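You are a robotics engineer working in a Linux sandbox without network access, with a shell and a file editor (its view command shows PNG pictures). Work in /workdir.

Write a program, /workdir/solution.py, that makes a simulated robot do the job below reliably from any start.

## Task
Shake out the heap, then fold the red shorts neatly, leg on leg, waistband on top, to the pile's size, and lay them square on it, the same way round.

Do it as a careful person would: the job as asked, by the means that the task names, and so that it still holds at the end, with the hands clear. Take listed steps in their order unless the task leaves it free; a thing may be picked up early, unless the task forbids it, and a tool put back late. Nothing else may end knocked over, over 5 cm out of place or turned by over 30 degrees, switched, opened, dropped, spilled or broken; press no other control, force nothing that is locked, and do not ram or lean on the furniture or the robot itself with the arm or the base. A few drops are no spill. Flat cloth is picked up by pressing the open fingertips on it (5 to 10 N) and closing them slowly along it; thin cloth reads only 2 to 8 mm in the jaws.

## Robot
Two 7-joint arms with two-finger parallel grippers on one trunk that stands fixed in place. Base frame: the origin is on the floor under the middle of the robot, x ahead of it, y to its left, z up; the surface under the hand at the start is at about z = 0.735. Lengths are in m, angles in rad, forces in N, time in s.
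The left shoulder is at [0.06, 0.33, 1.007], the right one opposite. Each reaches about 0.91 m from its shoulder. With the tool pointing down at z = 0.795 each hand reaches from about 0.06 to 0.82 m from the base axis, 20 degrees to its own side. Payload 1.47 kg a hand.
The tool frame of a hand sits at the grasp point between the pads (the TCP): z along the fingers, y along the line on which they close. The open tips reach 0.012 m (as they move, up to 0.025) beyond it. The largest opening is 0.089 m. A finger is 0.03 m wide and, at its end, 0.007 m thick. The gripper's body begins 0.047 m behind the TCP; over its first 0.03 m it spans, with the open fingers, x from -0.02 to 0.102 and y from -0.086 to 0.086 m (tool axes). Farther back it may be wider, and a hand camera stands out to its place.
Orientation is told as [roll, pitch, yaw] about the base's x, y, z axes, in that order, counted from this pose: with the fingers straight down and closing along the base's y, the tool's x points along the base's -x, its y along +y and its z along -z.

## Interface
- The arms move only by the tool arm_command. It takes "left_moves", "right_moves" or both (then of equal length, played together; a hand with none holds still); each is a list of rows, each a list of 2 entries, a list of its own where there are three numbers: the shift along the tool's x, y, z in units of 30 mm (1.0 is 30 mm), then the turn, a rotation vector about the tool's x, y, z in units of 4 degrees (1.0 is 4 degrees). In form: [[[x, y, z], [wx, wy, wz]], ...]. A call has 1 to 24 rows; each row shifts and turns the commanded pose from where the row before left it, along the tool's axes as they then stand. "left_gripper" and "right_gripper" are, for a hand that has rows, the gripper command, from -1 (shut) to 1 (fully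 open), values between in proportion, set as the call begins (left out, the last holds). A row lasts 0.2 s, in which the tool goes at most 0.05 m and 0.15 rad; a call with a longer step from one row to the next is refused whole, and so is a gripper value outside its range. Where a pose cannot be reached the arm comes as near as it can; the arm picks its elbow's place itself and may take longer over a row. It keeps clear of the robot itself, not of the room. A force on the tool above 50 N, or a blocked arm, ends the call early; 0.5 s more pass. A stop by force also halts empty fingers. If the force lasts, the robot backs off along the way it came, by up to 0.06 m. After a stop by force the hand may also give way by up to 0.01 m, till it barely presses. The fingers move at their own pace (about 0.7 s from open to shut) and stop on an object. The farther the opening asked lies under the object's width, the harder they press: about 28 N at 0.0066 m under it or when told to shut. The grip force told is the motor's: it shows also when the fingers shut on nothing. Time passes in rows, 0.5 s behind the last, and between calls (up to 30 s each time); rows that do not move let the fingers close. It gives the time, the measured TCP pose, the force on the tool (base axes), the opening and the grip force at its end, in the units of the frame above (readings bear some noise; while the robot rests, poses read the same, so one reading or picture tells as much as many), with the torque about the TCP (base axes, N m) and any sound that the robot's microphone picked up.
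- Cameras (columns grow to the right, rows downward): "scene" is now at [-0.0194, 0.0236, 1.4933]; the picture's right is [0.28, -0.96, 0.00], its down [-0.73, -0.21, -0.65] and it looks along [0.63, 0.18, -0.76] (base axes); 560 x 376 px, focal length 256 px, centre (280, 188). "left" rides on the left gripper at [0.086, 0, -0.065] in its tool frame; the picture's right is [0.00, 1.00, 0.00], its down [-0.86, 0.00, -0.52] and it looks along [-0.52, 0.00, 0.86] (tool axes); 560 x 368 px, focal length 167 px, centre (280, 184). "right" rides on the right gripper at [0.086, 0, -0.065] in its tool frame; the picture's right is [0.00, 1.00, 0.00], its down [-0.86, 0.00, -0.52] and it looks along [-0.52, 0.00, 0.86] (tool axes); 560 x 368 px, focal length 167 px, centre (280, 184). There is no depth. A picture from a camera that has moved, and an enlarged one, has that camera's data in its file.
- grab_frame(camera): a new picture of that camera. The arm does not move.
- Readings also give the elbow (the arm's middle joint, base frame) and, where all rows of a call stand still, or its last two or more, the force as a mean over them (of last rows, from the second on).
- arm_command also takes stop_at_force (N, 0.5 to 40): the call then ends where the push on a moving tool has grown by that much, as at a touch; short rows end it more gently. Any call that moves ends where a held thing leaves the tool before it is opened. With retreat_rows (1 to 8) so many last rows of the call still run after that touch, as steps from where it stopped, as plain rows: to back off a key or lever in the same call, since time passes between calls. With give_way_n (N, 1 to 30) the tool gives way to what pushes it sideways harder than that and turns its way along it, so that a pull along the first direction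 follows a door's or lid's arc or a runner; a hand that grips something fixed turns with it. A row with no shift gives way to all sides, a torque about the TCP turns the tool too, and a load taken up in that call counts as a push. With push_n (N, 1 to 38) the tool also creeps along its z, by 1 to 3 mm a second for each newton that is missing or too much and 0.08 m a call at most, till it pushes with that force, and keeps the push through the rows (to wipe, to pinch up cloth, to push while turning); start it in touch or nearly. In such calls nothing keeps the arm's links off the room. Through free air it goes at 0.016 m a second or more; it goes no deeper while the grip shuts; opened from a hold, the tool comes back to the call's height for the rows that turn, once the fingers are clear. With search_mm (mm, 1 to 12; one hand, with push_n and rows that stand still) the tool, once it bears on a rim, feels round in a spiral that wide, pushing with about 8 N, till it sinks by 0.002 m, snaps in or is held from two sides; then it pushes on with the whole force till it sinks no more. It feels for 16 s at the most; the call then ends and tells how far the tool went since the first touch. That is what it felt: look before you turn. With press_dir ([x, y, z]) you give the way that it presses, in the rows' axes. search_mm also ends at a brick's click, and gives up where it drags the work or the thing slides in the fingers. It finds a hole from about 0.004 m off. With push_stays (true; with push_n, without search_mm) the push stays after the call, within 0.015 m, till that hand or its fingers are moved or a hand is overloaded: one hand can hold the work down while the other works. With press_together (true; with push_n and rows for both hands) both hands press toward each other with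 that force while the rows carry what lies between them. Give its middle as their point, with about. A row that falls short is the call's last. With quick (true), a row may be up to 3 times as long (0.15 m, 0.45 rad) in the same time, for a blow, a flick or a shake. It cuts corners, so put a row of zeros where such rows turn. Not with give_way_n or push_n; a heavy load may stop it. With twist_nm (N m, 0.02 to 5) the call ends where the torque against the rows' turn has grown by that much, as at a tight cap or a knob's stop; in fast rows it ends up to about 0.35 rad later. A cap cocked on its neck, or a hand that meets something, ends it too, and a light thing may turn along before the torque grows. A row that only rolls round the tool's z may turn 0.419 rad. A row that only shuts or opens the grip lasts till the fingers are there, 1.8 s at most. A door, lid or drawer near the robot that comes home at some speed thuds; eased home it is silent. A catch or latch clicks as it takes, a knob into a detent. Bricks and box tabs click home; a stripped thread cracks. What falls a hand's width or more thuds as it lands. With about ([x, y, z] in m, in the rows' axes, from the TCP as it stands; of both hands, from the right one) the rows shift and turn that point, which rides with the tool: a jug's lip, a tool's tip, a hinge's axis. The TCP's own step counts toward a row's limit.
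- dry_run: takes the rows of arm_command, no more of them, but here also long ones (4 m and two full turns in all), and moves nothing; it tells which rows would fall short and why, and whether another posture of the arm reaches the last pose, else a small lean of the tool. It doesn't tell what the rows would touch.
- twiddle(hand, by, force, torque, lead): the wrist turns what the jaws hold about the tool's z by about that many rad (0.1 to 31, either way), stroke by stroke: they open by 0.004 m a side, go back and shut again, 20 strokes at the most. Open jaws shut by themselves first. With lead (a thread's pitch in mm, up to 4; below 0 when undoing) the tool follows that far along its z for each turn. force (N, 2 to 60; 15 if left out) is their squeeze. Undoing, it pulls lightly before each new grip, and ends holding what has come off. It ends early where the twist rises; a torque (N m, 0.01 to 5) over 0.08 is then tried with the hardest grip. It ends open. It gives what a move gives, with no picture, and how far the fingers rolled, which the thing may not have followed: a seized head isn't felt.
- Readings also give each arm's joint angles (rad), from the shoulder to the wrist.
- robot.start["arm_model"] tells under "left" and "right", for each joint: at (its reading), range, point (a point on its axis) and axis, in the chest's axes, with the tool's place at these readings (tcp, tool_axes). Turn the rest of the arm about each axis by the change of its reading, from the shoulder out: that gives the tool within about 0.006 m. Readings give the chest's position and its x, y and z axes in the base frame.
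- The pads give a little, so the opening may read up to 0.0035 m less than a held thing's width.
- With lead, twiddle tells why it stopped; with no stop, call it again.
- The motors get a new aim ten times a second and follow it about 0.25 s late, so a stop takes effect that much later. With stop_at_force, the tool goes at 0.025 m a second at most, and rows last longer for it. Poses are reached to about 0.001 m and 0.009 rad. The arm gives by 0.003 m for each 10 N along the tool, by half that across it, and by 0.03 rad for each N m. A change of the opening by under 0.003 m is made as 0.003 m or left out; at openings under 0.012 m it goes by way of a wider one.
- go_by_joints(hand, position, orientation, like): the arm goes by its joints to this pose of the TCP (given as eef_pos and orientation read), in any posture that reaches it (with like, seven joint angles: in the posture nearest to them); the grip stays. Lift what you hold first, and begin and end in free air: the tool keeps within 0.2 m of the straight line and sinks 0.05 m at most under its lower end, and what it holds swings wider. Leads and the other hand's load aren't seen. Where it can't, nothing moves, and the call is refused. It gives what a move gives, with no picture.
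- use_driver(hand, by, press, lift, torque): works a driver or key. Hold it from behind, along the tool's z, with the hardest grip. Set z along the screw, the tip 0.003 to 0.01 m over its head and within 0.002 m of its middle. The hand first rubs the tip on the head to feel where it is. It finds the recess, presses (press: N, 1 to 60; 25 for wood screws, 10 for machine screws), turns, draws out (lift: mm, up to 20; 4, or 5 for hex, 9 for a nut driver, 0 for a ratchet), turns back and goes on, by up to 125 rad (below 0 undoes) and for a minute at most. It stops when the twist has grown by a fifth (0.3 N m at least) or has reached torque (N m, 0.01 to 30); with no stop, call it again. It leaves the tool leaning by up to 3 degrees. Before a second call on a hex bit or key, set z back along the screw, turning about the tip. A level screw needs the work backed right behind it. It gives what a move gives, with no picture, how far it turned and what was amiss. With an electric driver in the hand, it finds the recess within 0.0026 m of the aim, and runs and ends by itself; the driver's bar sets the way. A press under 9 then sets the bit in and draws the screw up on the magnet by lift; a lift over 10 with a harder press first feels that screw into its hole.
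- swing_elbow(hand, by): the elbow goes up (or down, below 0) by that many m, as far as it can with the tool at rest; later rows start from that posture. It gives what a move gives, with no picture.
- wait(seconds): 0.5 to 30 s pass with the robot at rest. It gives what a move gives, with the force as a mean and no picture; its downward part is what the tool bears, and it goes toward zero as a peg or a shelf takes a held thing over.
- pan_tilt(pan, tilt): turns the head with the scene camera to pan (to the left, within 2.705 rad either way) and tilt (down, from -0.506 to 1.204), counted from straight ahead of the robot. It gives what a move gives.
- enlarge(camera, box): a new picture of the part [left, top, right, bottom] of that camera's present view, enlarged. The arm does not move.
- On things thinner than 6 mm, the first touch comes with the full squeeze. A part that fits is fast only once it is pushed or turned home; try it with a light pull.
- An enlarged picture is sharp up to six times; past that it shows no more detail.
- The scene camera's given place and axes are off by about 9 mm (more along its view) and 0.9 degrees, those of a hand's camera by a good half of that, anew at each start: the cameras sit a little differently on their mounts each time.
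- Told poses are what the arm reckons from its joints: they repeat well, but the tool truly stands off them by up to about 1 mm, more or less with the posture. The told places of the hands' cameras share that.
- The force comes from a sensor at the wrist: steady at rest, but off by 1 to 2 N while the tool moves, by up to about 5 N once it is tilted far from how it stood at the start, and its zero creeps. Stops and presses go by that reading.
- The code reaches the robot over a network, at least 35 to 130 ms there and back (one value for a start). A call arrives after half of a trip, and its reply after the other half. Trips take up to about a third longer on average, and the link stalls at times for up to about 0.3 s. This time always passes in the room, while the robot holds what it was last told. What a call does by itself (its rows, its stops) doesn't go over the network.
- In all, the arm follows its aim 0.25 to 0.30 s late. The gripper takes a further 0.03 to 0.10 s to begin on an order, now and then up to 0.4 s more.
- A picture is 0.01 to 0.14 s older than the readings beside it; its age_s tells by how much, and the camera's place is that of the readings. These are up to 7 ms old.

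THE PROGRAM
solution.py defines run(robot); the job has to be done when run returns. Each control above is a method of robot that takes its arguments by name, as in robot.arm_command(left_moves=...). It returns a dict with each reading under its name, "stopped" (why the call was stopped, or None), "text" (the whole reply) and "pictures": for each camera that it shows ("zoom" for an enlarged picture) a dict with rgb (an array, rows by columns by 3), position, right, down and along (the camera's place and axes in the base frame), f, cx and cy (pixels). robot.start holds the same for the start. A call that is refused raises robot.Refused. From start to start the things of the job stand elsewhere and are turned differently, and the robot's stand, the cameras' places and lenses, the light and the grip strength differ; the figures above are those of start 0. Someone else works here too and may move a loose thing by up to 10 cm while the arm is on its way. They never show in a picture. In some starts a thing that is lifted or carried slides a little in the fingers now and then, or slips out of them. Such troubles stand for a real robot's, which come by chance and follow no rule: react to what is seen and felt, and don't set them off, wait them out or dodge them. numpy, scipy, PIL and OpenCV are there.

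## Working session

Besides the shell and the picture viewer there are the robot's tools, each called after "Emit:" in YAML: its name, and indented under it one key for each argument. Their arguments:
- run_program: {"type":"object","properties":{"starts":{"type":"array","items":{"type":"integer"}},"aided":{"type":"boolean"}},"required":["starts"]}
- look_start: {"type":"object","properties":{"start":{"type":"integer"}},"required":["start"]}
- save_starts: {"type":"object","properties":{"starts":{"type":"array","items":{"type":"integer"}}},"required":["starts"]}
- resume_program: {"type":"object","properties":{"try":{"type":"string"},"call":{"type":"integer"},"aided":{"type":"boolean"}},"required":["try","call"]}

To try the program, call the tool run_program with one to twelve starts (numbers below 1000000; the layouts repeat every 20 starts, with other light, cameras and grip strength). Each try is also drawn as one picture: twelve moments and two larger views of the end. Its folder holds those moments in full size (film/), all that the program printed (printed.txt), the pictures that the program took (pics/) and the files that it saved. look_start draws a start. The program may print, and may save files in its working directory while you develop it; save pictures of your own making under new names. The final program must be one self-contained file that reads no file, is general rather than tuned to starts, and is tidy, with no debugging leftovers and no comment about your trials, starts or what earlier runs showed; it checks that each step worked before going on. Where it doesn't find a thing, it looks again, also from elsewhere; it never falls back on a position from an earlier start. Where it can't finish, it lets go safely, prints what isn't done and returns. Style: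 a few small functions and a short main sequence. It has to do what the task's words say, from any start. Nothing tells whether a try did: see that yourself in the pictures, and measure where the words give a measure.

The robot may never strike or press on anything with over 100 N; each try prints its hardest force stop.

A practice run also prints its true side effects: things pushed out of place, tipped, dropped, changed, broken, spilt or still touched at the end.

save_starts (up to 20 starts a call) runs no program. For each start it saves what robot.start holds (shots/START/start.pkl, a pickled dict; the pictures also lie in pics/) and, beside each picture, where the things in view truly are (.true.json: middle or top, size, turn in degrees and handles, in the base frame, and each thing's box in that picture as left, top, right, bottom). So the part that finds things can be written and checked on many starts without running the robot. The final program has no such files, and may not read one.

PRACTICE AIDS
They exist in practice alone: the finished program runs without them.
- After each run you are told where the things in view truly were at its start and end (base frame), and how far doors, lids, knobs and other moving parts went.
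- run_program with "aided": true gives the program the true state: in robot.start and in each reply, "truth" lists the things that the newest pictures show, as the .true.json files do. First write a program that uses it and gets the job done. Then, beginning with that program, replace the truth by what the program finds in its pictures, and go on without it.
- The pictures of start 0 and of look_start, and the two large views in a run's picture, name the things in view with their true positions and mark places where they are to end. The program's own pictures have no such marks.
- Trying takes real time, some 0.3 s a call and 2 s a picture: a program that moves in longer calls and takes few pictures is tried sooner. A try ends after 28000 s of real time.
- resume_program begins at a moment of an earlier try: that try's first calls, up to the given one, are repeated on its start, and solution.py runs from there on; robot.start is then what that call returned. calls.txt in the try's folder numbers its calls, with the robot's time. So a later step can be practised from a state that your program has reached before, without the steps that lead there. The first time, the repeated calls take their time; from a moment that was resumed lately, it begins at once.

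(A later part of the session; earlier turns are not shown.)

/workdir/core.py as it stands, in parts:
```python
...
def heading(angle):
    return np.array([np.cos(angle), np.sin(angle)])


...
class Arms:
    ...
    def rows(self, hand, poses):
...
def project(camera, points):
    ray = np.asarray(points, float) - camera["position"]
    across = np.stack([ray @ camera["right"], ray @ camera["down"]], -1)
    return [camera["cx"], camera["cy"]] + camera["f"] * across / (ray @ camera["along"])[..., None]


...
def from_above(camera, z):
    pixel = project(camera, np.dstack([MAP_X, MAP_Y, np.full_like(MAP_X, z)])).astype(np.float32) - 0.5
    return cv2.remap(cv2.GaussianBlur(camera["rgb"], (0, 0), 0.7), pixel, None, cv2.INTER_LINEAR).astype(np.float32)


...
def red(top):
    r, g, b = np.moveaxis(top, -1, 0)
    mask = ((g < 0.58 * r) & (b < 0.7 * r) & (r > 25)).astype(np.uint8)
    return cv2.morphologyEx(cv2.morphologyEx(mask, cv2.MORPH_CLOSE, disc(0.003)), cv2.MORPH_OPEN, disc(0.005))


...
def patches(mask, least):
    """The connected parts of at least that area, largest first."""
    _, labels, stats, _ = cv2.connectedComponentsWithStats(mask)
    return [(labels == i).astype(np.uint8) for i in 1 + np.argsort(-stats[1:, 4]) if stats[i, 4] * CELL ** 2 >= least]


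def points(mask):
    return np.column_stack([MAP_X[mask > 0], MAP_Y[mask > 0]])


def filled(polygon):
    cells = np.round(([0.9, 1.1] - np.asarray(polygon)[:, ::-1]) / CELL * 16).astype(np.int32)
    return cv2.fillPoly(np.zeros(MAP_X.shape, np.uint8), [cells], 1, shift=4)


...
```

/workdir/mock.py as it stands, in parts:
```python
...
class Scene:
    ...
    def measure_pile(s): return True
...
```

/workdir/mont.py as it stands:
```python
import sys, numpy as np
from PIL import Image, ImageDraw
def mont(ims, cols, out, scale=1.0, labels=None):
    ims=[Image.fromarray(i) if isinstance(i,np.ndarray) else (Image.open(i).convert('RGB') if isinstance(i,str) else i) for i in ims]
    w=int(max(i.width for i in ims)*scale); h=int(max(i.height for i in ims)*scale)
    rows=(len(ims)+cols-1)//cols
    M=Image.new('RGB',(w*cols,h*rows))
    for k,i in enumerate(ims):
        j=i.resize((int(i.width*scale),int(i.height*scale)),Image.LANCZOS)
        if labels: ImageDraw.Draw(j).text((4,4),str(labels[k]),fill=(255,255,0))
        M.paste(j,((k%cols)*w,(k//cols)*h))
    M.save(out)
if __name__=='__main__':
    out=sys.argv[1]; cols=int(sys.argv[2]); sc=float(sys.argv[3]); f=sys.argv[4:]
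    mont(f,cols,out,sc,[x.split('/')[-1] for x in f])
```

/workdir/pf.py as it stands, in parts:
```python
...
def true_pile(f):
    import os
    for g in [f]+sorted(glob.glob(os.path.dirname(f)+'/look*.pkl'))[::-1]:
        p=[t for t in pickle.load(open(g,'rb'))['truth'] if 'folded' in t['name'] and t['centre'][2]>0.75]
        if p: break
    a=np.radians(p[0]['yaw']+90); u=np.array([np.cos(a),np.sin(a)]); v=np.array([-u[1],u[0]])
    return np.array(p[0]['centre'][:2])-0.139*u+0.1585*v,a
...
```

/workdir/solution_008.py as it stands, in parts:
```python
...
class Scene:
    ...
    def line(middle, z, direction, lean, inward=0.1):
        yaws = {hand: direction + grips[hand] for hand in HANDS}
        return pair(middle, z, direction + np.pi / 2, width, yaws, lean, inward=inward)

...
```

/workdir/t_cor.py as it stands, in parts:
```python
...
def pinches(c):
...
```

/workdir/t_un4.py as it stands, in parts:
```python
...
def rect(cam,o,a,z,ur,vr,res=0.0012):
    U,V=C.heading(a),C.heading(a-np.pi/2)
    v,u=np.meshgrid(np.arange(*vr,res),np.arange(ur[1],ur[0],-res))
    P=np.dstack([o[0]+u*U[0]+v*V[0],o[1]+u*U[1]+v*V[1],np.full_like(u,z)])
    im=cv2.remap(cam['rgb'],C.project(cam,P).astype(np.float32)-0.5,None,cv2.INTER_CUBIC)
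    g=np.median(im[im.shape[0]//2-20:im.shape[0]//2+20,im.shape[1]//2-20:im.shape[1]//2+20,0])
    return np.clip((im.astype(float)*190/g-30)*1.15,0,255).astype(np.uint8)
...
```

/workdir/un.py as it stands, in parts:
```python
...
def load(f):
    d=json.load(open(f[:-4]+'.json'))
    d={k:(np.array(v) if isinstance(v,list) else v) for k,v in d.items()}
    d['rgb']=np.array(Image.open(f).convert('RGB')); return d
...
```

```bash
cd /workdir && cat > t_cor2.py <<'EOF'
import pickle,numpy as np,cv2,core as C
from t_cor import pinches
from t_un4 import rect
from mont import mont
ims=[];lab=[]
for c in pickle.load(open('cases.pkl','rb')):
    cloth,a0,angle,L,R=pinches(c); a=angle+np.pi/2; res=0.0012
    im=rect(c['piece'],L[:2],a,0.742,(-0.12,0.075),(-0.2,0.27),res)
    px=lambda p:(int(((p-L[:2])@C.heading(a-np.pi/2)+0.2)/res),int((0.075-(p-L[:2])@C.heading(a))/res))
    for s in(-1,1): cv2.line(im,px(L[:2]+s*0.031*C.heading(L[3]+np.pi/2)-0.015*C.heading(L[3])),px(L[:2]+s*0.031*C.heading(L[3]+np.pi/2)+0.015*C.heading(L[3])),(0,255,0),2)
    ims.append(im); lab.append(c['name'])
mont(ims,5,'view/a.png',1.0,lab)
EOF
python3 t_cor2.py
```

```text
(no output)
```

View /workdir/view/a.png

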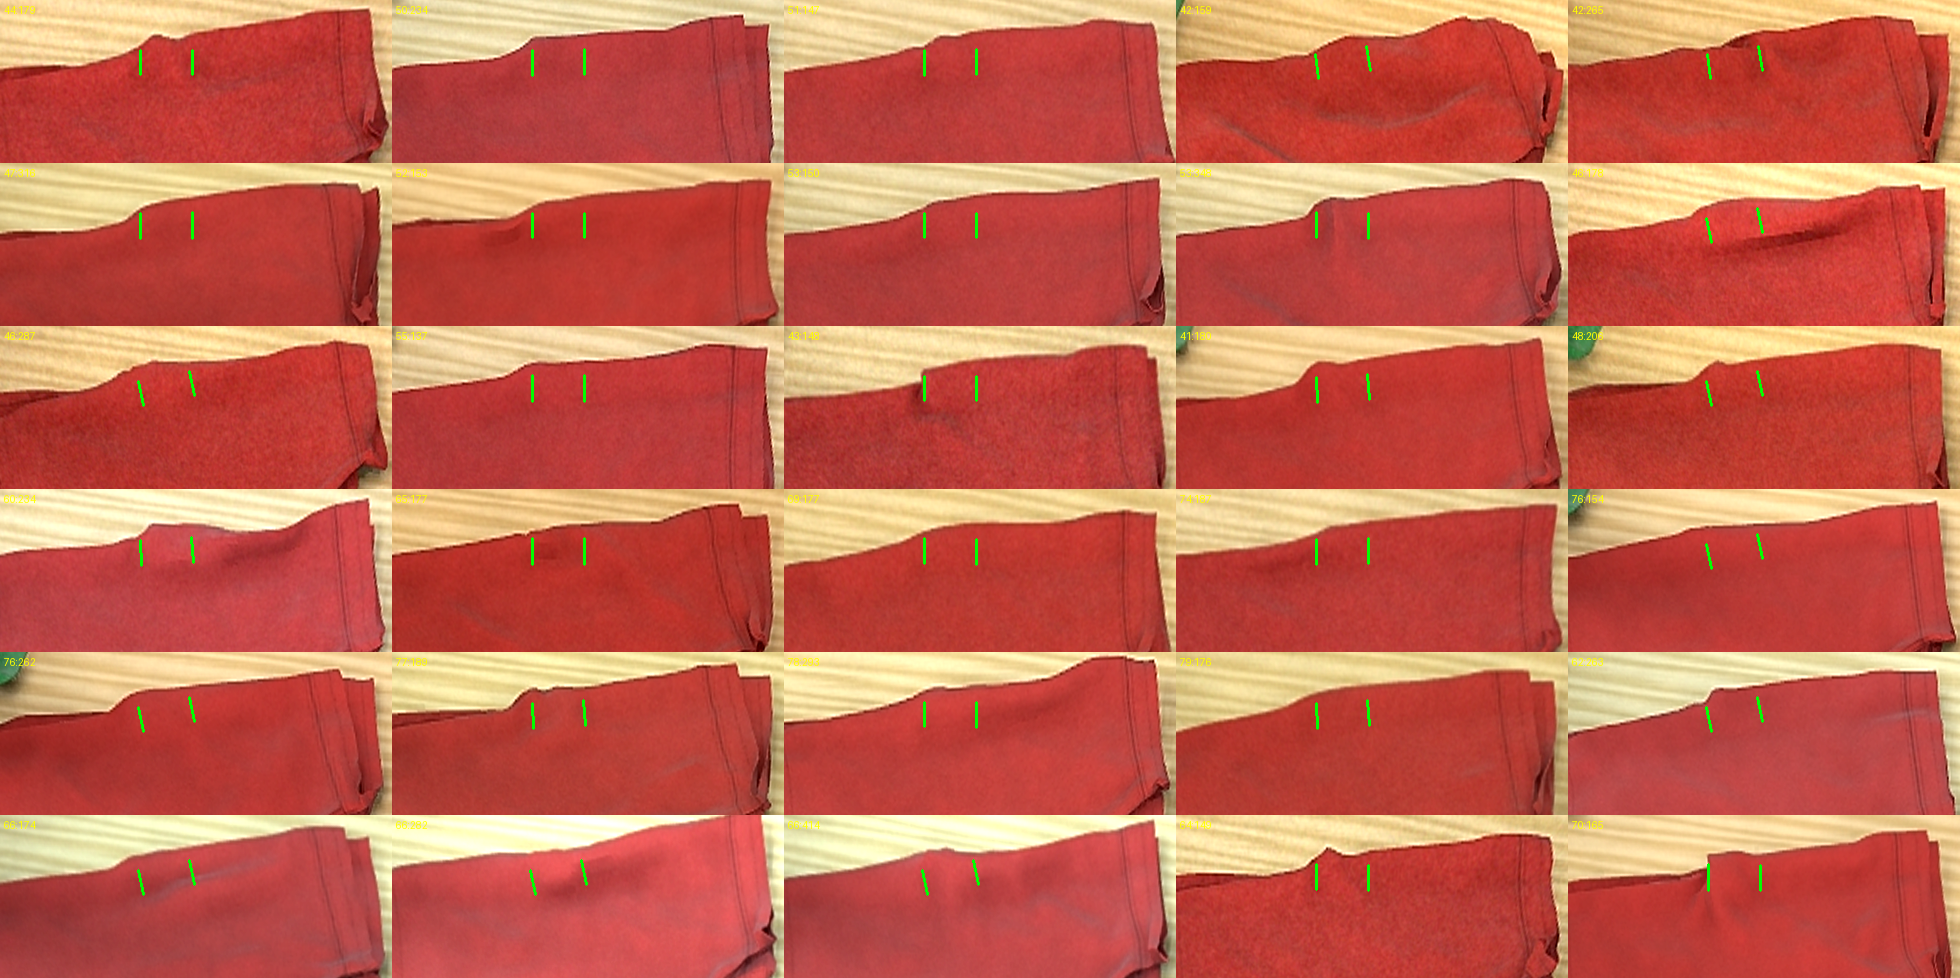

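```bash
cd /workdir && cat > cases2.py <<'EOF'
import glob,pickle,numpy as np,core as C
from pf import true_pile
cs=pickle.load(open('cases.pkl','rb'))
for c in cs: c['new']=True
for r in sorted(glob.glob('runs/014_*')+glob.glob('runs/015_*')):
    fs=sorted(glob.glob(r+'/look*'))
    for j in range(2,len(fs)):
        if not(fs[j].endswith('_pile.pkl') and 'let_go' in fs[j-1] and 'stay' in fs[j-2]): continue
        i=max(k for k in range(j) if 'folded_piece' in fs[k]); b=[k for k in range(i,j) if fs[k].endswith('_pile.pkl')]
        if not b: print('no before',r); continue
        L=lambda k:pickle.load(open(fs[k],'rb')); t=[t for t in L(j)['truth'] if 'football' in t['name']][0]; o,a=true_pile(fs[j])
        cs.append(dict(name=r[7]+'/'+r.split('start')[-1],piece=L(i)['cam'],before=L(b[0])['cam'],after=L(j)['cam'],o=o,a=a,truth=(t['centre'][:2],t['own_corners']+[t['neck']]),corners=t['corners'],top=t['top_z'],new=False))
pickle.dump(cs,open('cases2.pkl','wb')); print(len(cs))
EOF
python3 cases2.py
cat > t_chk.py <<'EOF'
import pickle,numpy as np,cv2,core as C
from mont import mont
from t_cor import pinches
class S:
    on_pile=C.Scene.on_pile
    def __init__(s,c):
        s.pile_corner=None; s.pile=C.filled([c['o']+u*C.heading(c['a'])+v*C.heading(c['a']-np.pi/2) for u,v in((0,0),(0.25,0),(0.25,0.3),(0,0.3))]); s.view_pile=lambda:c['before']; C.Scene.measure_pile(s)
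def shading(s,cam,z):
    v,u=np.meshgrid(np.arange(-0.02,0.3,0.002),np.arange(0,0.28,0.002))
    P=s.pile_corner+u[...,None]*C.heading(s.pile_angle)+v[...,None]*C.heading(s.pile_angle-np.pi/2)
    px=C.project(cam,np.dstack([P,np.full_like(u,z)])).astype(np.float32)-0.5
    return np.log(cv2.remap(cv2.GaussianBlur(cam['rgb'][...,0].astype(np.float32),(0,0),1.0),px,None,cv2.INTER_LINEAR)+5),u,v
if __name__=='__main__':
  ims=[];lab=[];rows=[]
  for c in pickle.load(open('cases2.pkl','rb')):
    s=S(c); A,u,v=shading(s,c['after'],0.778); B,_,_=shading(s,c['before'],0.778)
    g=np.gradient(cv2.blur(A-B,(1,9)),axis=1)[15:115,:40]; e=v[0,g.argmax(1)]
    top=C.from_above(c['after'],0.78); out=C.points(C.patches(C.red(top)&C.red(C.from_above(c['after'],0.74)),0.03)[0])-s.pile_corner
    near,far=np.percentile(out@C.heading(s.pile_angle),[0.1,99.9]); l,r=np.percentile(out@C.heading(s.pile_angle-np.pi/2),[0.1,99.9])
    shade=np.log(top[...,0]+5); cr=cv2.GaussianBlur(shade,(0,0),1.2)-cv2.GaussianBlur(shade,(0,0),5)
    mid=C.filled([s.on_pile(*p) for p in((0.05,0.065),(0.19,0.065),(0.19,0.17),(0.05,0.23))])>0
    mid2=C.filled([s.on_pile(*p) for p in((0.15,0.045),(0.2,0.045),(0.2,0.14),(0.15,0.16))])>0
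    err=s.pile_corner-c['o']
    print(c['name'].ljust(7),'edge p10 %3.0f p50 %3.0f | l %3.0f r %3.0f near %3.0f far %3.0f | cr %.1f band %.1f | err v %4.1f u %4.1f a %4.1f'%(np.percentile(e,10)*1e3,np.median(e)*1e3,l*1e3,r*1e3,near*1e3,far*1e3,cr[mid].std()*1e3,cr[mid2].std()*1e3,err@C.heading(c['a']-np.pi/2)*1e3,err@C.heading(c['a'])*1e3,np.degrees(s.pile_angle-c['a'])),
          ('true v %3.0f %3.0f'%tuple(1e3*f((np.array(c['corners']+c['truth'][1])[:,:2]-c['o'])@C.heading(c['a']-np.pi/2)) for f in(np.min,np.max)) if 'corners' in c else ''))
    im=cv2.cvtColor(np.clip(150+(A-np.median(A[30:90,40:100]))*300,0,255).astype(np.uint8),cv2.COLOR_GRAY2RGB); im[np.arange(15,115),g.argmax(1)]=(0,255,0)
    ims.append(im[::-1]); lab.append(c['name']); rows.append((c['name'],np.percentile(e,10),np.median(e),r,far))
  pickle.dump(rows,open('rows.pkl','wb'))
  mont(ims,9,'view/a.png',1.33,lab)
EOF
python3 t_chk.py
```

```text
50
44:179  edge p10   6 p50  20 | l   1 r 318 near   2 far 276 | cr 11.9 band 13.8 | err v -5.3 u  5.8 a -0.8 
50:234  edge p10  18 p50  24 | l   1 r 325 near   2 far 263 | cr 9.1 band 11.8 | err v  4.4 u  5.1 a  0.8 
51:147  edge p10   8 p50  16 | l   3 r 316 near   2 far 265 | cr 10.7 band 11.3 | err v -4.2 u  9.5 a -1.1 
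42:159  edge p10  26 p50  28 | l   2 r 325 near   2 far 283 | cr 25.4 band 19.8 | err v -5.1 u  3.5 a  0.4 
42:265  edge p10  18 p50  22 | l   2 r 318 near   2 far 273 | cr 15.0 band 15.2 | err v -5.0 u  2.9 a  0.6 
47:316  edge p10   6 p50  18 | l   1 r 322 near   2 far 275 | cr 10.2 band 14.4 | err v -3.7 u  6.4 a -0.0 
52:153  edge p10   8 p50  20 | l   2 r 312 near   3 far 275 | cr 10.8 band 9.1 | err v -4.7 u  5.1 a -0.4 
53:150  edge p10 -16 p50 -12 | l -28 r 311 near   2 far 298 | cr 10.6 band 13.2 | err v -2.3 u  1.1 a  0.7 
53:348  edge p10  12 p50  20 | l   2 r 325 near   2 far 272 | cr 9.9 band 11.6 | err v -2.3 u  1.1 a  0.7 
46:178  edge p10  12 p50  20 | l   1 r 308 near   2 far 282 | cr 27.7 band 19.3 | err v -2.9 u  3.3 a  0.3 
46:287  edge p10  12 p50  27 | l   2 r 320 near   2 far 261 | cr 10.7 band 11.2 | err v -3.9 u  3.3 a  0.3 
55:137  edge p10  10 p50  18 | l   1 r 318 near   2 far 260 | cr 9.8 band 10.0 | err v -7.9 u  9.4 a -1.2 
43:148  edge p10  10 p50  16 | l   3 r 328 near   2 far 265 | cr 13.3 band 19.9 | err v -4.0 u  7.3 a -0.9 
41:180  edge p10  -6 p50  12 | l   1 r 319 near   2 far 263 | cr 8.7 band 10.3 | err v -4.7 u  5.8 a -0.9 
48:206  edge p10  10 p50  20 | l   1 r 318 near   1 far 277 | cr 10.6 band 10.1 | err v -6.7 u  7.3 a -0.9 
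60:234  edge p10  22 p50  32 | l   1 r 324 near   1 far 275 | cr 18.0 band 30.0 | err v -2.0 u  4.6 a  0.3 
65:177  edge p10  10 p50  14 | l   1 r 317 near   1 far 265 | cr 11.9 band 12.3 | err v -5.8 u  8.2 a -0.6 
69:177  edge p10  18 p50  24 | l   2 r 325 near   1 far 276 | cr 8.4 band 8.6 | err v -3.4 u  3.0 a  0.7 
74:187  edge p10  16 p50  20 | l   1 r 304 near   1 far 268 | cr 10.5 band 11.9 | err v -3.4 u  3.0 a  0.3 
76:154  edge p10  -0 p50   2 | l -74 r 301 near   2 far 279 | cr 18.5 band 20.6 | err v -6.5 u  3.4 a -0.1 
76:262  edge p10   6 p50  22 | l   2 r 324 near   1 far 273 | cr 13.3 band 19.5 | err v -6.5 u  4.7 a -0.1 
77:189  edge p10  10 p50  18 | l   1 r 327 near   2 far 260 | cr 10.0 band 15.2 | err v -2.7 u  8.3 a -0.5 
78:293  edge p10  28 p50  38 | l   1 r 325 near   2 far 270 | cr 18.4 band 39.8 | err v -4.4 u  9.0 a -1.0 
79:176  edge p10   8 p50  16 | l   2 r 323 near   1 far 270 | cr 8.1 band 8.7 | err v -3.8 u  4.9 a  0.3 
62:263  edge p10  -0 p50  11 | l   1 r 320 near   1 far 267 | cr 10.6 band 10.7 | err v -1.6 u  6.1 a  0.2 
66:174  edge p10   6 p50  21 | l   1 r 322 near   2 far 271 | cr 26.2 band 17.1 | err v -3.3 u  6.7 a  0.0 
66:282  edge p10  44 p50  46 | l   2 r 330 near   2 far 275 | cr 31.5 band 43.7 | err v -3.1 u  5.3 a  0.3 
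66:414  edge p10  32 p50  42 | l   1 r 329 near   2 far 272 | cr 12.2 band 15.5 | err v -3.3 u  7.3 a -0.1 
64:149  edge p10   8 p50  28 | l   1 r 322 near   2 far 263 | cr 17.6 band 28.9 | err v -5.5 u  9.1 a -1.2 
70:165  edge p10  12 p50  27 | l   1 r 320 near   2 far 273 | cr 13.4 band 13.3 | err v -3.9 u  3.6 a -0.2 
4/0     edge p10  30 p50  36 | l   2 r 336 near   2 far 283 | cr 10.4 band 15.4 | err v -3.6 u  5.2 a  0.0 true v  22 328
4/1     edge p10  10 p50  20 | l   1 r 318 near   2 far 266 | cr 13.1 band 14.2 | err v -4.8 u  6.5 a -0.8 true v   8 297
4/12    edge p10  20 p50  34 | l   2 r 324 near   2 far 265 | cr 14.6 band 16.2 | err v -4.7 u  6.0 a -0.3 true v   7 312
4/13    edge p10  24 p50  28 | l   2 r 322 near   2 far 275 | cr 14.5 band 15.0 | err v -5.3 u  5.0 a -0.3 true v  10 305
4/15    edge p10  -0 p50   2 | l -42 r 329 near   2 far 293 | cr 9.7 band 9.8 | err v -6.0 u  6.8 a -0.7 true v -18 323
4/18    edge p10   4 p50  14 | l   1 r 324 near   2 far 262 | cr 9.2 band 10.8 | err v -4.6 u  6.6 a -0.7 true v  13 321
4/4     edge p10  -4 p50   6 | l   1 r 312 near -10 far 242 | cr 22.1 band 24.5 | err v -5.4 u  9.0 a -1.0 true v  -5 310
4/5     edge p10  14 p50  20 | l   1 r 319 near   2 far 267 | cr 11.7 band 10.8 | err v -3.1 u  3.2 a  0.3 true v   2 316
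4/8     edge p10   2 p50  14 | l   1 r 327 near   2 far 273 | cr 9.6 band 12.3 | err v -6.2 u  7.1 a -0.4 true v  -9 316
5/22    edge p10  12 p50  20 | l   1 r 325 near   1 far 263 | cr 10.2 band 11.7 | err v -7.2 u  7.1 a -0.8 true v  -1 323
5/23    edge p10   4 p50  11 | l  -2 r 309 near   2 far 278 | cr 8.7 band 8.3 | err v -4.9 u  8.7 a -0.9 true v  -9 304
5/24    edge p10  -4 p50  12 | l   1 r 310 near   2 far 253 | cr 14.2 band 17.3 | err v -6.5 u  9.1 a -1.2 true v  -4 317
5/27    edge p10   8 p50   8 | l   2 r 309 near   2 far 259 | cr 15.9 band 15.4 | err v -3.3 u  4.3 a -0.0 true v   3 310
5/29    edge p10  -2 p50  10 | l   1 r 319 near   1 far 263 | cr 14.5 band 15.9 | err v -4.3 u  6.9 a -0.3 true v  -5 312
5/30    edge p10  10 p50  18 | l   1 r 323 near   2 far 261 | cr 9.0 band 9.3 | err v -4.1 u  6.1 a -0.6 true v   5 322
5/31    edge p10   8 p50  18 | l   4 r 321 near   2 far 270 | cr 10.1 band 12.0 | err v -4.4 u  5.5 a -0.7 true v  -1 325
5/34    edge p10   4 p50  12 | l   2 r 311 near   1 far 261 | cr 8.7 band 8.7 | err v -4.4 u  5.4 a  0.3 true v  -2 311
5/35    edge p10   8 p50  14 | l   1 r 313 near   1 far 275 | cr 10.5 band 9.3 | err v -7.2 u  7.9 a -1.4 true v  -3 309
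5/36    edge p10   8 p50  16 | l   2 r 315 near   1 far 260 | cr 14.0 band 13.1 | err v -6.5 u  5.2 a -0.1 true v  -0 308
5/37    edge p10  -4 p50  14 | l   1 r 321 near   2 far 266 | cr 8.7 band 8.6 | err v -4.8 u  7.3 a -0.9 true v  -8 317
```

View /workdir/view/a.png

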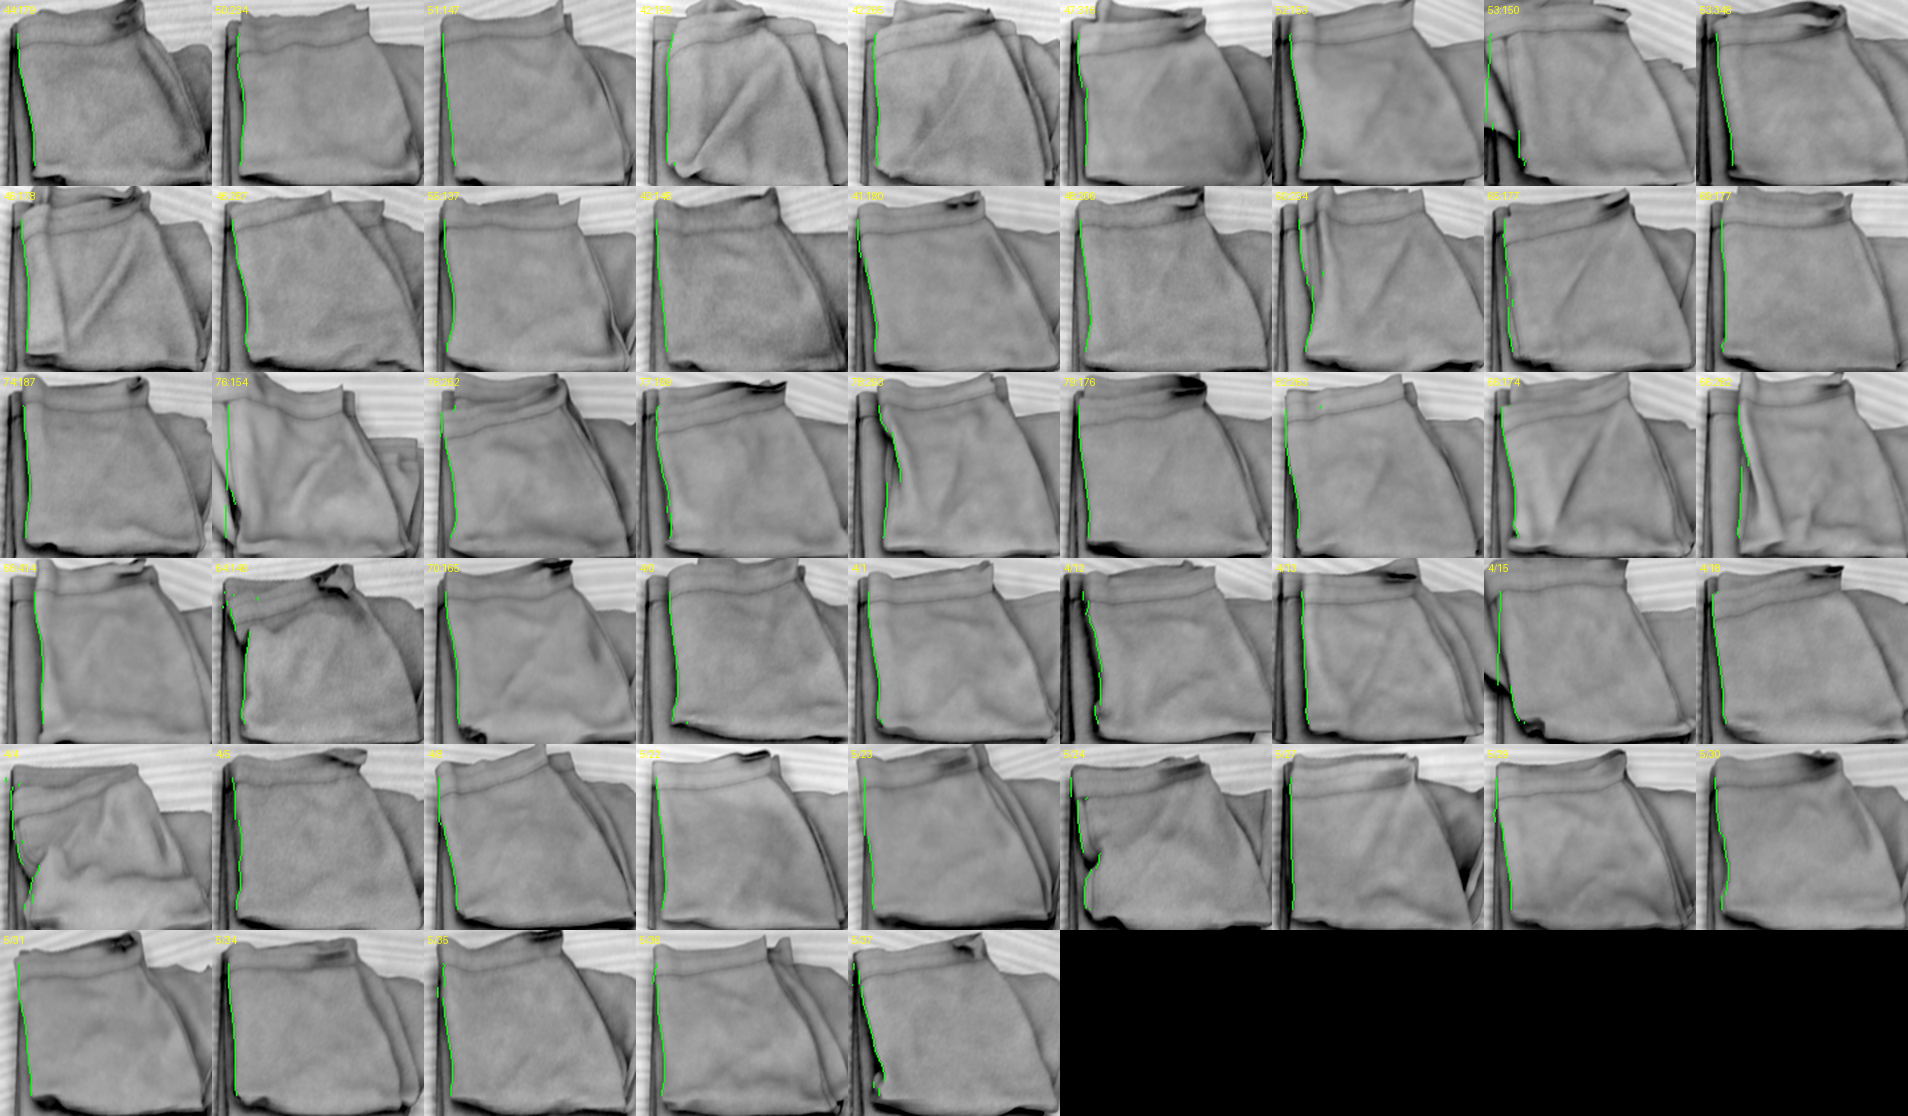

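```bash
cd /workdir && cat > t_fit.py <<'EOF'
import pickle,numpy as np,cv2,core as C
from t_cor import pinches
from t_chk import S,shading
rows=pickle.load(open('rows.pkl','rb')); cs=pickle.load(open('cases2.pkl','rb'))
T=[]
for c,(n,p10,p50,r,far) in zip(cs,rows):
    if not c['new'] or n in('53:150','76:154'): continue
    cloth,a0,angle,L,R=pinches(c); left=C.heading(angle+np.pi/2); m=(L[:2]+R[:2])/2@left
    lx,rx=(cloth@left).max()-m,m-(cloth@left).min(); off=(lx-rx)/2; w=np.linalg.norm(L[:2]-R[:2])
    mid=0.157+off
    T.append((off,lx,rx,w/2,mid-p10,mid-p50,r-mid,c['a'],a0-angle,(cloth@left).mean()-m))
    print(n.ljust(7),np.round(np.array(T[-1][:7])*1e3))
T=np.array(T); np.set_printoptions(precision=2,suppress=True,linewidth=150)
cen=(T[:,4]-T[:,6])/2; cen2=(T[:,5]-T[:,6])/2
for nm,y in(('centre p10',cen),('centre p50',cen2)):
    print(nm,'mean %.1f sd %.1f; minus off: mean %.1f sd %.1f'%(y.mean()*1e3,y.std()*1e3,(y-T[:,0]).mean()*1e3,(y-T[:,0]).std()*1e3),'corr',np.corrcoef(T[:,[0,1,2,3,7,8,9]].T,y)[-1,:-1])
print('left p10',T[:,4].mean()*1e3,T[:,4].std()*1e3,np.corrcoef(T[:,[0,1,2,3,7,8,9]].T,T[:,4])[-1,:-1])
print('right',T[:,6].mean()*1e3,T[:,6].std()*1e3,np.corrcoef(T[:,[0,1,2,3,7,8,9]].T,T[:,6])[-1,:-1])
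bad={'42:159','46:178','66:174','66:282','78:293','60:234','64:149','4/4','5/24'}
res={}
for c in cs:
    s=S(c); A,u,v=shading(s,c['after'],0.778); B,_,_=shading(s,c['before'],0.778)
    e=v[0,np.gradient(cv2.blur(A-B,(1,9)),axis=1)[15:115,:40].argmax(1)]
    top=C.from_above(c['after'],0.78); shade=np.log(top[...,0]+5); o={}
    x=np.arange(100); o['edge']=np.percentile(abs(e-np.polyval(np.polyfit(x,e,1),x)),90)*1e3
    for s1 in(1.2,2):
        cr=cv2.GaussianBlur(shade,(0,0),s1)-cv2.GaussianBlur(shade,(0,0),5)
        for v0 in(0.04,0.05):
            m=C.filled([s.on_pile(*p) for p in((0.05,v0+0.015),(0.2,v0),(0.2,0.15),(0.05,0.22))])>0
            o[f'sd{s1}/{v0}']=cr[m].std()*1e3; o[f'p98 {s1}/{v0}']=np.percentile(abs(cr[m]),98)*1e3
    res[c['name']]=o
for k in o:
    g=sorted(((round(res[n][k],1),n) for n in res if n not in bad and n not in('53:150','76:154','4/15','66:414')),reverse=True)[:4]
    print(k.ljust(14),'good',[(float(a),b) for a,b in g],'\n     bad',[(round(float(res[n][k]),1),n) for n in sorted(bad,key=lambda n:res[n][k])])
EOF
python3 t_fit.py
```

```text
44:179  [ -8. 154. 171. 101. 143. 129. 169.]
50:234  [ -9. 151. 170. 105. 130. 124. 178.]
51:147  [-10. 150. 170. 109. 139. 131. 168.]
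42:159  [ -6. 156. 169. 111. 125. 123. 175.]
42:265  [ -8. 153. 168. 106. 131. 127. 169.]
47:316  [-14. 146. 175. 106. 137. 125. 179.]
52:153  [-10. 150. 170. 104. 139. 127. 164.]
53:348  [ -7. 154. 167. 108. 138. 130. 175.]
46:178  [-13. 147. 173. 108. 132. 124. 164.]
46:287  [ -5. 155. 165. 108. 140. 125. 168.]
55:137  [-17. 146. 179. 102. 130. 122. 177.]
43:148  [-12. 149. 172. 107. 135. 129. 183.]
41:180  [-10. 153. 173. 104. 153. 135. 172.]
48:206  [-10. 150. 169. 106. 137. 127. 171.]
60:234  [ -2. 158. 163. 108. 133. 123. 169.]
65:177  [ -9. 151. 169. 103. 138. 134. 169.]
69:177  [ -8. 153. 169. 114. 131. 125. 176.]
74:187  [-15. 148. 178. 102. 126. 122. 162.]
76:262  [-10. 153. 172. 109. 141. 125. 176.]
77:189  [ -9. 152. 169. 101. 138. 130. 178.]
78:293  [  2. 165. 160. 104. 131. 121. 165.]
79:176  [ -7. 155. 169. 111. 142. 134. 174.]
62:263  [ -6. 153. 166. 110. 151. 140. 169.]
66:174  [ -6. 157. 169. 108. 145. 130. 170.]
66:282  [  7. 170. 157.  99. 120. 118. 166.]
66:414  [  1. 164. 161. 109. 126. 116. 170.]
64:149  [-12. 149. 173. 106. 137. 117. 177.]
70:165  [-12. 148. 172. 101. 133. 118. 175.]
centre p10 mean -18.0 sd 4.3; minus off: mean -10.0 sd 6.7 corr [-0.02 -0.04 -0.01  0.06  0.24  0.42 -0.04]
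centre p50 mean -22.8 sd 3.8; minus off: mean -14.8 sd 6.0 corr [ 0.08  0.05 -0.11  0.08  0.28  0.33  0.04]
left p10 135.80144829775784 7.375371061633346 [-0.25 -0.27  0.2   0.16 -0.03  0.53 -0.28]
right 171.79771626868745 5.10844460747859 [-0.33 -0.33  0.31  0.14 -0.46  0.06 -0.34]
edge           good [(8.5, '76:262'), (8.5, '4/12'), (7.8, '5/30'), (7.1, '5/37')] 
     bad [(3.1, '42:159'), (3.3, '46:178'), (3.8, '66:174'), (6.2, '66:282'), (8.6, '60:234'), (14.4, '4/4'), (15.1, '64:149'), (16.4, '5/24'), (16.7, '78:293')]
sd1.2/0.04     good [(20.200000762939453, '4/12'), (16.299999237060547, '5/27'), (16.0, '4/0'), (15.899999618530273, '4/13')] 
     bad [(16.3, '5/24'), (21.0, '64:149'), (23.2, '4/4'), (23.5, '60:234'), (25.2, '42:159'), (25.6, '66:174'), (28.0, '46:178'), (32.2, '78:293'), (41.0, '66:282')]
p98 1.2/0.04   good [(66.5, '4/12'), (53.900001525878906, '4/0'), (43.400001525878906, '5/27'), (40.0, '42:265')] 
     bad [(43.6, '5/24'), (57.6, '4/4'), (58.0, '64:149'), (61.2, '42:159'), (65.5, '60:234'), (70.8, '46:178'), (78.9, '66:174'), (113.2, '66:282'), (118.6, '78:293')]
sd1.2/0.05     good [(16.399999618530273, '5/27'), (15.399999618530273, '4/13'), (15.199999809265137, '42:265'), (14.800000190734863, '5/29')] 
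     bad [(15.2, '5/24'), (19.3, '64:149'), (20.4, '60:234'), (22.5, '4/4'), (23.8, '78:293'), (25.6, '42:159'), (26.2, '66:174'), (27.5, '46:178'), (37.7, '66:282')]
p98 1.2/0.05   good [(42.099998474121094, '5/27'), (41.0, '42:265'), (37.29999923706055, '43:148'), (36.599998474121094, '5/36')] 
     bad [(38.7, '5/24'), (46.0, '64:149'), (56.0, '4/4'), (56.5, '60:234'), (62.1, '42:159'), (72.3, '46:178'), (82.1, '78:293'), (82.6, '66:174'), (107.3, '66:282')]
sd2/0.04       good [(17.100000381469727, '4/12'), (13.5, '4/0'), (12.600000381469727, '5/27'), (12.300000190734863, '4/13')] 
     bad [(12.6, '5/24'), (16.7, '64:149'), (17.4, '60:234'), (17.6, '4/4'), (19.3, '42:159'), (19.7, '66:174'), (20.7, '46:178'), (22.6, '78:293'), (29.1, '66:282')]
p98 2/0.04     good [(61.29999923706055, '4/12'), (47.099998474121094, '4/0'), (33.099998474121094, '5/27'), (31.299999237060547, '42:265')] 
     bad [(34.3, '5/24'), (43.7, '4/4'), (44.5, '42:159'), (45.0, '64:149'), (46.0, '60:234'), (51.6, '46:178'), (59.5, '66:174'), (77.3, '66:282'), (81.1, '78:293')]
sd2/0.05       good [(12.800000190734863, '5/27'), (11.800000190734863, '4/13'), (11.699999809265137, '42:265'), (11.5, '4/12')] 
     bad [(11.6, '5/24'), (15.0, '64:149'), (15.3, '60:234'), (16.9, '4/4'), (17.7, '78:293'), (19.5, '42:159'), (20.1, '46:178'), (20.2, '66:174'), (26.8, '66:282')]
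p98 2/0.05     good [(33.099998474121094, '5/27'), (32.29999923706055, '42:265'), (29.100000381469727, '5/36'), (28.0, '43:148')] 
     bad [(27.6, '5/24'), (37.1, '64:149'), (41.7, '4/4'), (42.5, '60:234'), (45.1, '42:159'), (52.1, '46:178'), (59.7, '78:293'), (60.5, '66:174'), (71.4, '66:282')]
```

```bash
cd /workdir && cat > t_dur.py <<'EOF'
import pickle,numpy as np,cv2,core as C
from t_cor import pinches
# duration of the calls before each leg-on-leg picture, against the hollow of the far edge
for c in pickle.load(open('cases.pkl','rb')):
    k,n=map(int,c['name'].split(':')); run='016' if k<60 else '017'
    L=[l.split() for l in open(f'runs/{run}_start{k}/calls.txt')]
    import glob; Z=sorted(glob.glob(f'runs/{run}_start{k}/pics/*_zoom.png')); zi=[int(z[-12:-9]) for z in Z].index(n)-2
    i=[j for j,l in enumerate(L) if l[3]=='enlarge'][zi]
    prev=max(j for j in range(i) if L[j][3]=='enlarge')
    d=[round(float(L[j][1])-float(L[j-1][1]),1) for j in range(prev+1,i)]
    cloth,a0,angle,_,_=pinches(c); al,ac=cloth@C.heading(a0),cloth@C.heading(a0+np.pi/2)
    e=lambda s:ac[abs(al.max()-s-al)<0.004].max()
    hollow=max(np.interp(s,[0.055,0.22],[e(0.055),e(0.22)])-e(s) for s in np.arange(0.09,0.2,0.01))
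    print(c['name'].ljust(7),'hollow %4.1f'%(hollow*1e3),d)
EOF
python3 t_dur.py; ls runs/015_start30 | head -70 | tr '\n' ' '; tail -50 runs/015_start30/log.txt | cut -c1-260 | head -36
```

```text
44:179  hollow  1.4 [2.2, 4.5, 1.9, 1.7, 1.7, 2.0, 5.7, 0.9, 1.8, 2.3, 4.0, 2.1, 1.9, 5.4]
50:234  hollow  6.8 [2.1, 5.5, 1.8, 1.6, 1.7, 1.4, 6.4, 1.0, 2.0, 2.2, 3.9, 2.0, 1.9, 5.5]
51:147  hollow  3.0 [2.8, 4.5, 1.9, 1.6, 1.9, 1.4, 5.7, 0.8, 1.9, 2.2, 4.2, 1.9, 1.8, 5.8]
42:159  hollow  2.8 [1.9, 4.8, 1.8, 1.6, 1.6, 1.4, 5.7, 0.8, 1.8, 2.1, 4.0, 1.0, 2.0, 5.9]
42:265  hollow  0.5 [2.1, 4.8, 1.7, 1.8, 1.6, 1.4, 5.6, 1.0, 1.6, 2.2, 3.9, 1.9, 2.2, 5.8]
47:316  hollow -0.8 [2.1, 5.1, 1.8, 1.7, 1.6, 1.4, 5.7, 1.8, 2.2, 3.7, 2.0, 1.8, 5.3]
52:153  hollow  3.0 [1.9, 5.0, 1.8, 1.7, 1.6, 1.5, 5.6, 1.0, 1.7, 2.2, 4.0, 2.3, 1.9, 5.5]
53:150  hollow  5.3 [2.8, 5.1, 1.8, 1.8, 1.8, 5.6, 5.8, 1.7, 2.2, 4.0, 2.1, 1.9, 5.6, 3.4]
53:348  hollow  1.3 [2.0, 5.0, 1.8, 1.7, 1.6, 1.4, 6.5, 0.8, 1.9, 2.2, 3.9, 1.9, 1.1, 4.7]
46:178  hollow  8.4 [2.5, 5.6, 2.0, 1.9, 2.0, 1.7, 5.6, 0.9, 1.9, 2.2, 4.4, 3.0, 1.6, 5.3, 3.3]
46:287  hollow  5.3 [1.9, 5.5, 1.9, 2.3, 1.9, 1.6, 6.5, 1.0, 1.9, 2.2, 4.1, 1.3, 1.7, 5.9]
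55:137  hollow  4.6 [2.0, 5.0, 1.8, 1.8, 1.6, 5.6, 5.6, 1.0, 1.8, 2.2, 4.1, 1.9, 1.9, 5.8]
43:148  hollow  5.8 [1.9, 5.3, 1.8, 1.7, 1.7, 1.6, 5.8, 1.0, 1.7, 2.2, 4.0, 1.4, 2.0, 5.0]
41:180  hollow -1.2 [2.1, 4.8, 1.8, 1.1, 1.8, 1.5, 5.8, 1.0, 1.9, 2.3, 3.9, 1.3, 2.0, 5.8]
48:206  hollow  0.6 [1.9, 5.5, 1.8, 1.6, 1.7, 1.4, 5.8, 0.9, 1.7, 2.2, 4.2, 2.1, 2.0, 6.2]
60:234  hollow 18.9 [2.6, 4.8, 1.8, 1.6, 2.2, 1.4, 5.8, 0.9, 1.7, 2.2, 3.9, 1.9, 2.0, 5.7]
65:177  hollow 10.0 [2.7, 5.1, 1.8, 1.8, 1.6, 1.5, 5.7, 1.1, 1.7, 2.4, 3.9, 2.0, 1.8, 5.5]
69:177  hollow  6.5 [2.7, 4.4, 1.9, 1.8, 2.1, 1.4, 6.4, 0.8, 1.6, 2.3, 4.1, 1.0, 2.0, 4.8]
74:187  hollow  0.9 [2.1, 4.9, 1.9, 1.8, 2.3, 2.0, 6.4, 2.4, 2.3, 4.0, 1.2, 1.9, 5.4]
76:154  hollow  5.9 [2.0, 5.3, 1.9, 1.7, 1.6, 1.5, 5.8, 1.2, 2.0, 2.4, 4.7, 1.9, 2.2, 6.2]
76:262  hollow  2.5 [1.9, 5.1, 1.9, 1.7, 1.7, 5.6, 5.8, 1.0, 1.9, 2.2, 4.2, 2.3, 2.1, 6.0]
77:189  hollow  0.5 [2.8, 4.8, 1.8, 2.2, 1.6, 1.4, 5.5, 1.0, 1.8, 2.2, 3.9, 2.1, 1.8, 5.8]
78:293  hollow  9.6 [2.8, 4.7, 1.8, 1.6, 1.6, 1.4, 5.8, 1.8, 1.6, 2.2, 4.0, 2.6, 1.9, 5.6]
79:176  hollow  3.2 [2.7, 5.0, 1.7, 1.6, 1.6, 1.3, 5.5, 0.8, 1.7, 2.2, 4.1, 2.0, 1.7, 5.7]
62:263  hollow  1.0 [2.0, 5.7, 1.8, 2.1, 1.6, 1.4, 5.8, 0.8, 1.8, 2.1, 3.9, 1.8, 2.0, 6.0]
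66:174  hollow  1.4 [2.7, 4.6, 1.8, 1.8, 1.6, 1.4, 6.4, 1.1, 1.9, 2.2, 4.1, 2.0, 2.0, 6.2]
66:282  hollow -0.6 [2.7, 5.3, 1.8, 2.3, 2.0, 1.6, 6.4, 1.7, 1.7, 2.2, 4.1, 2.1, 2.1, 6.2]
66:414  hollow  4.2 [1.9, 5.5, 1.8, 1.9, 2.1, 1.4, 5.7, 1.0, 1.8, 2.2, 4.7, 1.2, 2.0, 6.2]
64:149  hollow  1.7 [1.9, 4.6, 1.9, 1.6, 1.5, 2.0, 5.7, 0.8, 1.7, 2.2, 3.9, 2.0, 1.8, 5.3, 3.6]
70:165  hollow  6.5 [1.9, 4.9, 1.8, 2.1, 1.6, 1.9, 5.6, 1.0, 1.9, 2.3, 4.0, 1.9, 2.1, 4.8]
calls.txt film film.png log.txt look01_pile.pkl look02_pile.pkl look03_drag_out.pkl look04_pile.pkl look05_drag_out.pkl look06_shake_out.pkl look07_draw_near.pkl look08_shake_out.pkl look09_draw_near.pkl look10_shake_out.pkl look11_x_pinch_inner_hems_pinch.pkl look12_fold_leg_on_leg.pkl look13_x_pinch_in_line_pinch.pkl look14_x_fold_leg_on_leg_shake.pkl look15_x_release_let_go.pkl look16_folded_piece.pkl look17_pile.pkl look18_x_pinch_in_line_pinch.pkl look19_x_fold_onto_pile_shake.pkl look20_x_fold_onto_pile_stay.pkl look21_x_release_let_go.pkl look22_pile.pkl look23_pile.pkl look24_drag_out.pkl pics printed.txt solution.py #117 [fold_onto_pile/release/move] t=246.2 w=2740 l:[0.515, -0.184, 0.859, -1.718, 0.367, -0.426] F=[0.0, 0.0, 0.3] op=0.0312 r:[0.487, -0.387, 0.86, 1.414, 0.298, 0.011] F=[0.8, 0.6, -0.4] op=0.0308 
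        q [0.5, 0.6, 0.4, 1.8, -0.6, 0.2, -0.4] [-1.9, 0.5, 1.7, 2.6, -0.9, 0.5, -0.9]
#118 [fold_onto_pile/release/park/move] t=252.0 w=2748 l:[0.4, 0.629, 1.021, -0.004, -0.0, -0.002] F=[-0.2, -0.2, 0.2] op=0.058 r:[0.4, -0.631, 1.02, -0.002, -0.002, 0.007] F=[0.9, 0.4, -0.2] op=0.058 
        q [-0.8, -0.1, 0.0, 2.0, 0.0, 1.2, -0.7] [-2.4, 0.4, 1.8, 2.0, -0.4, 1.3, -0.4]
#119 [fold_onto_pile/release/park] t=255.0 w=2754 l:[0.4, 0.629, 1.021, -0.005, -0.0, -0.002] F=[0.4, 0.1, 0.3] op=0.058 r:[0.4, -0.632, 1.02, 0.002, -0.0, 0.003] F=[0.8, 0.5, -0.1] op=0.058 
        q [-0.8, -0.1, 0.0, 2.0, 0.0, 1.2, -0.7] [-0.7, -0.1, -0.0, 2.0, 0.0, 1.2, -0.7]
#120 [check_pile/check_pile/view_pile] enlarge
CHECK OK
     truth {'top_z': 0.813, 'own_corners': [[0.673, -0.476, 0.773], [0.714, -0.487, 0.769], [0.785, -0.371, 0.768], [0.77, -0.347, 0.797]], 'lies_open': 0.3, 'neck': [0.795, -0.188, 0.787]}
     pile []
!!! SETBACK forced
#121 [put_down/let_go/stay] t=256.8 w=2757 l:[0.399, 0.63, 1.021, -0.004, -0.0, -0.002] F=[0.3, -0.3, 0.5] op=0.058 r:[0.4, -0.631, 1.02, 0.002, -0.002, 0.003] F=[0.8, 0.6, -0.1] op=0.058 
        q [-0.8, -0.1, 0.0, 2.0, 0.0, 1.2, -0.7] [-0.7, -0.1, -0.0, 2.0, 0.0, 1.2, -0.7]
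#122 [put_down/park/move] t=257.9 w=2759 l:[0.4, 0.63, 1.02, 0.006, -0.002, 0.007] F=[0.3, -0.3, 0.6] op=0.058 r:[0.4, -0.63, 1.02, 0.002, -0.002, 0.003] F=[0.9, 0.6, -0.1] op=0.058 
        q [-0.8, -0.1, 0.0, 2.0, -0.0, 1.2, -0.7] [-0.7, -0.1, -0.0, 2.0, 0.0, 1.2, -0.7]
#123 [shake_out/grasp_heap/cloth] enlarge
#124 [grasp_heap/pinch/gather/move] t=263.6 w=2768 l:[0.62, -0.238, 0.879, -0.736, 0.341, -0.307] F=[0.3, 0.1, 1.1] op=0.058 r:[0.4, -0.629, 1.02, 0.002, -0.002, 0.003] F=[0.9, 0.5, -0.2] op=0.058 
        q [0.6, 1.0, 0.5, 0.9, -0.6, 0.8, 0.3] [-0.7, -0.1, -0.0, 2.0, 0.0, 1.2, -0.7]
#125 [grasp_heap/pinch/gather/move] t=264.6 w=2775 l:[0.616, -0.235, 0.812, -0.726, 0.334, -0.299] F=[0.2, -0.3, 1.4] op=0.058 r:[0.4, -0.63, 1.02, 0.002, -0.002, 0.003] F=[0.6, 0.5, -0.1] op=0.058 
        q [0.6, 1.1, 0.4, 1.0, -0.6, 0.7, 0.4] [-0.7, -0.1, -0.0, 2.0, 0.0, 1.2, -0.7]
#126 [pinch/gather/stay] t=266.5 w=2806 l:[0.619, -0.238, 0.802, -0.726, 0.332, -0.299] F=[-1.2, 0.8, 4.0] op=0.0584 r:[0.399, -0.63, 1.02, 0.002, -0.002, 0.003] F=[0.7, 0.4, -0.1] op=0.058 
        q [0.6, 1.2, 0.4, 0.9, -0.6, 0.7, 0.3] [-0.7, -0.1, -0.0, 2.0, 0.0, 1.2, -0.7]
#127 [pinch/gather/stay] t=268.1 w=2838 l:[0.62, -0.241, 0.804, -0.73, 0.328, -0.305] F=[-1.7, -1.2, 7.0] op=0.0288 r:[0.399, -0.63, 1.02, 0.002, -0.002, 0.003] F=[0.7, 0.5, -0.2] op=0.058 
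        q [0.6, 1.2, 0.4, 0.9, -0.6, 0.7, 0.3] [-0.7, -0.1, -0.0, 2.0, 0.0, 1.2, -0.7]
#128 [pinch/gather/stay] t=269.5 w=2875 l:[0.62, -0.242, 0.804, -0.732, 0.331, -0.308] F=[-1.5, -1.3, 7.2] op=0.0076 r:[0.399, -0.63, 1.02, 0.002, -0.002, 0.003] F=[0.7, 0.4, -0.2] op=0.058 
        q [0.6, 1.2, 0.4, 0.9, -0.6, 0.7, 0.3] [-0.7, -0.1, -0.0, 2.0, 0.0, 1.2, -0.7]
#129 [shake_out/drag_out/move] t=273.6 w=2953 l:[0.528, -0.132, 1.394, 0.0, 0.681, -0.774] F=[-0.2, 0.3, -1.2] op=0.0069 r:[0.4, -0.63, 1.02, 0.002, -0.002, 0.003] F=[1.0, 0.7, -0.4] op=0.058 
        q [0.3, 0.2, 0.6, 1.1, -0.1, 0.8, 0.8] [-0.7, -0.1, -0.0, 2.0, 0.0, 1.2, -0.7]
#130 [shake_out/drag_out/shake] t=276.0 w=2992 l:[0.528, -0.133, 1.394, -0.001, 0.68, -0.775] F=[-0.3, 0.1, -2.0] op=0.0069 r:[0.4, -0.629, 1.02, 0.002, -0.002, 0.003] F=[0.9, 0.8, -0.3] op=0.058 
        q [0.3, 0.2, 0.6, 1.1, -0.1, 0.8, 0.8] [-0.7, -0.1, -0.0, 2.0, 0.0, 1.2, -0.7]
#131 [shake_out/drag_out/move] t=281.1 w=3051 l:[0.526, 0.511, 0.787, 0.002, -0.001, -0.302] F=[-0.1, -1.7, 2.1] op=0.0069 r:[0.4, -0.63, 1.02, 0.002, -0.002, 0.003] F=[0.6, 0.4, -0.3] op=0.058 
        q [-0.5, 0.5, 0.0, 2.0, 0.3, 0.9, -0.7] [-0.7, -0.1, -0.0, 2.0, 0.0, 1.2, -0.7]
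#132 [drag_out/measure_pile/view_pile] enlarge
     truth {'top_z': 0.792, 'own_corners': [[0.449, 0.197, 0.737], [0.481, 0.193, 0.755], [0.669, 0.38, 0.762], [0.66, 0.422, 0.736]], 'lies_open': 0.22, 'neck': [0.533, 0.414, 0.737]}
     pile []
#133 [drag_out/shorts/cloth] enlarge
```

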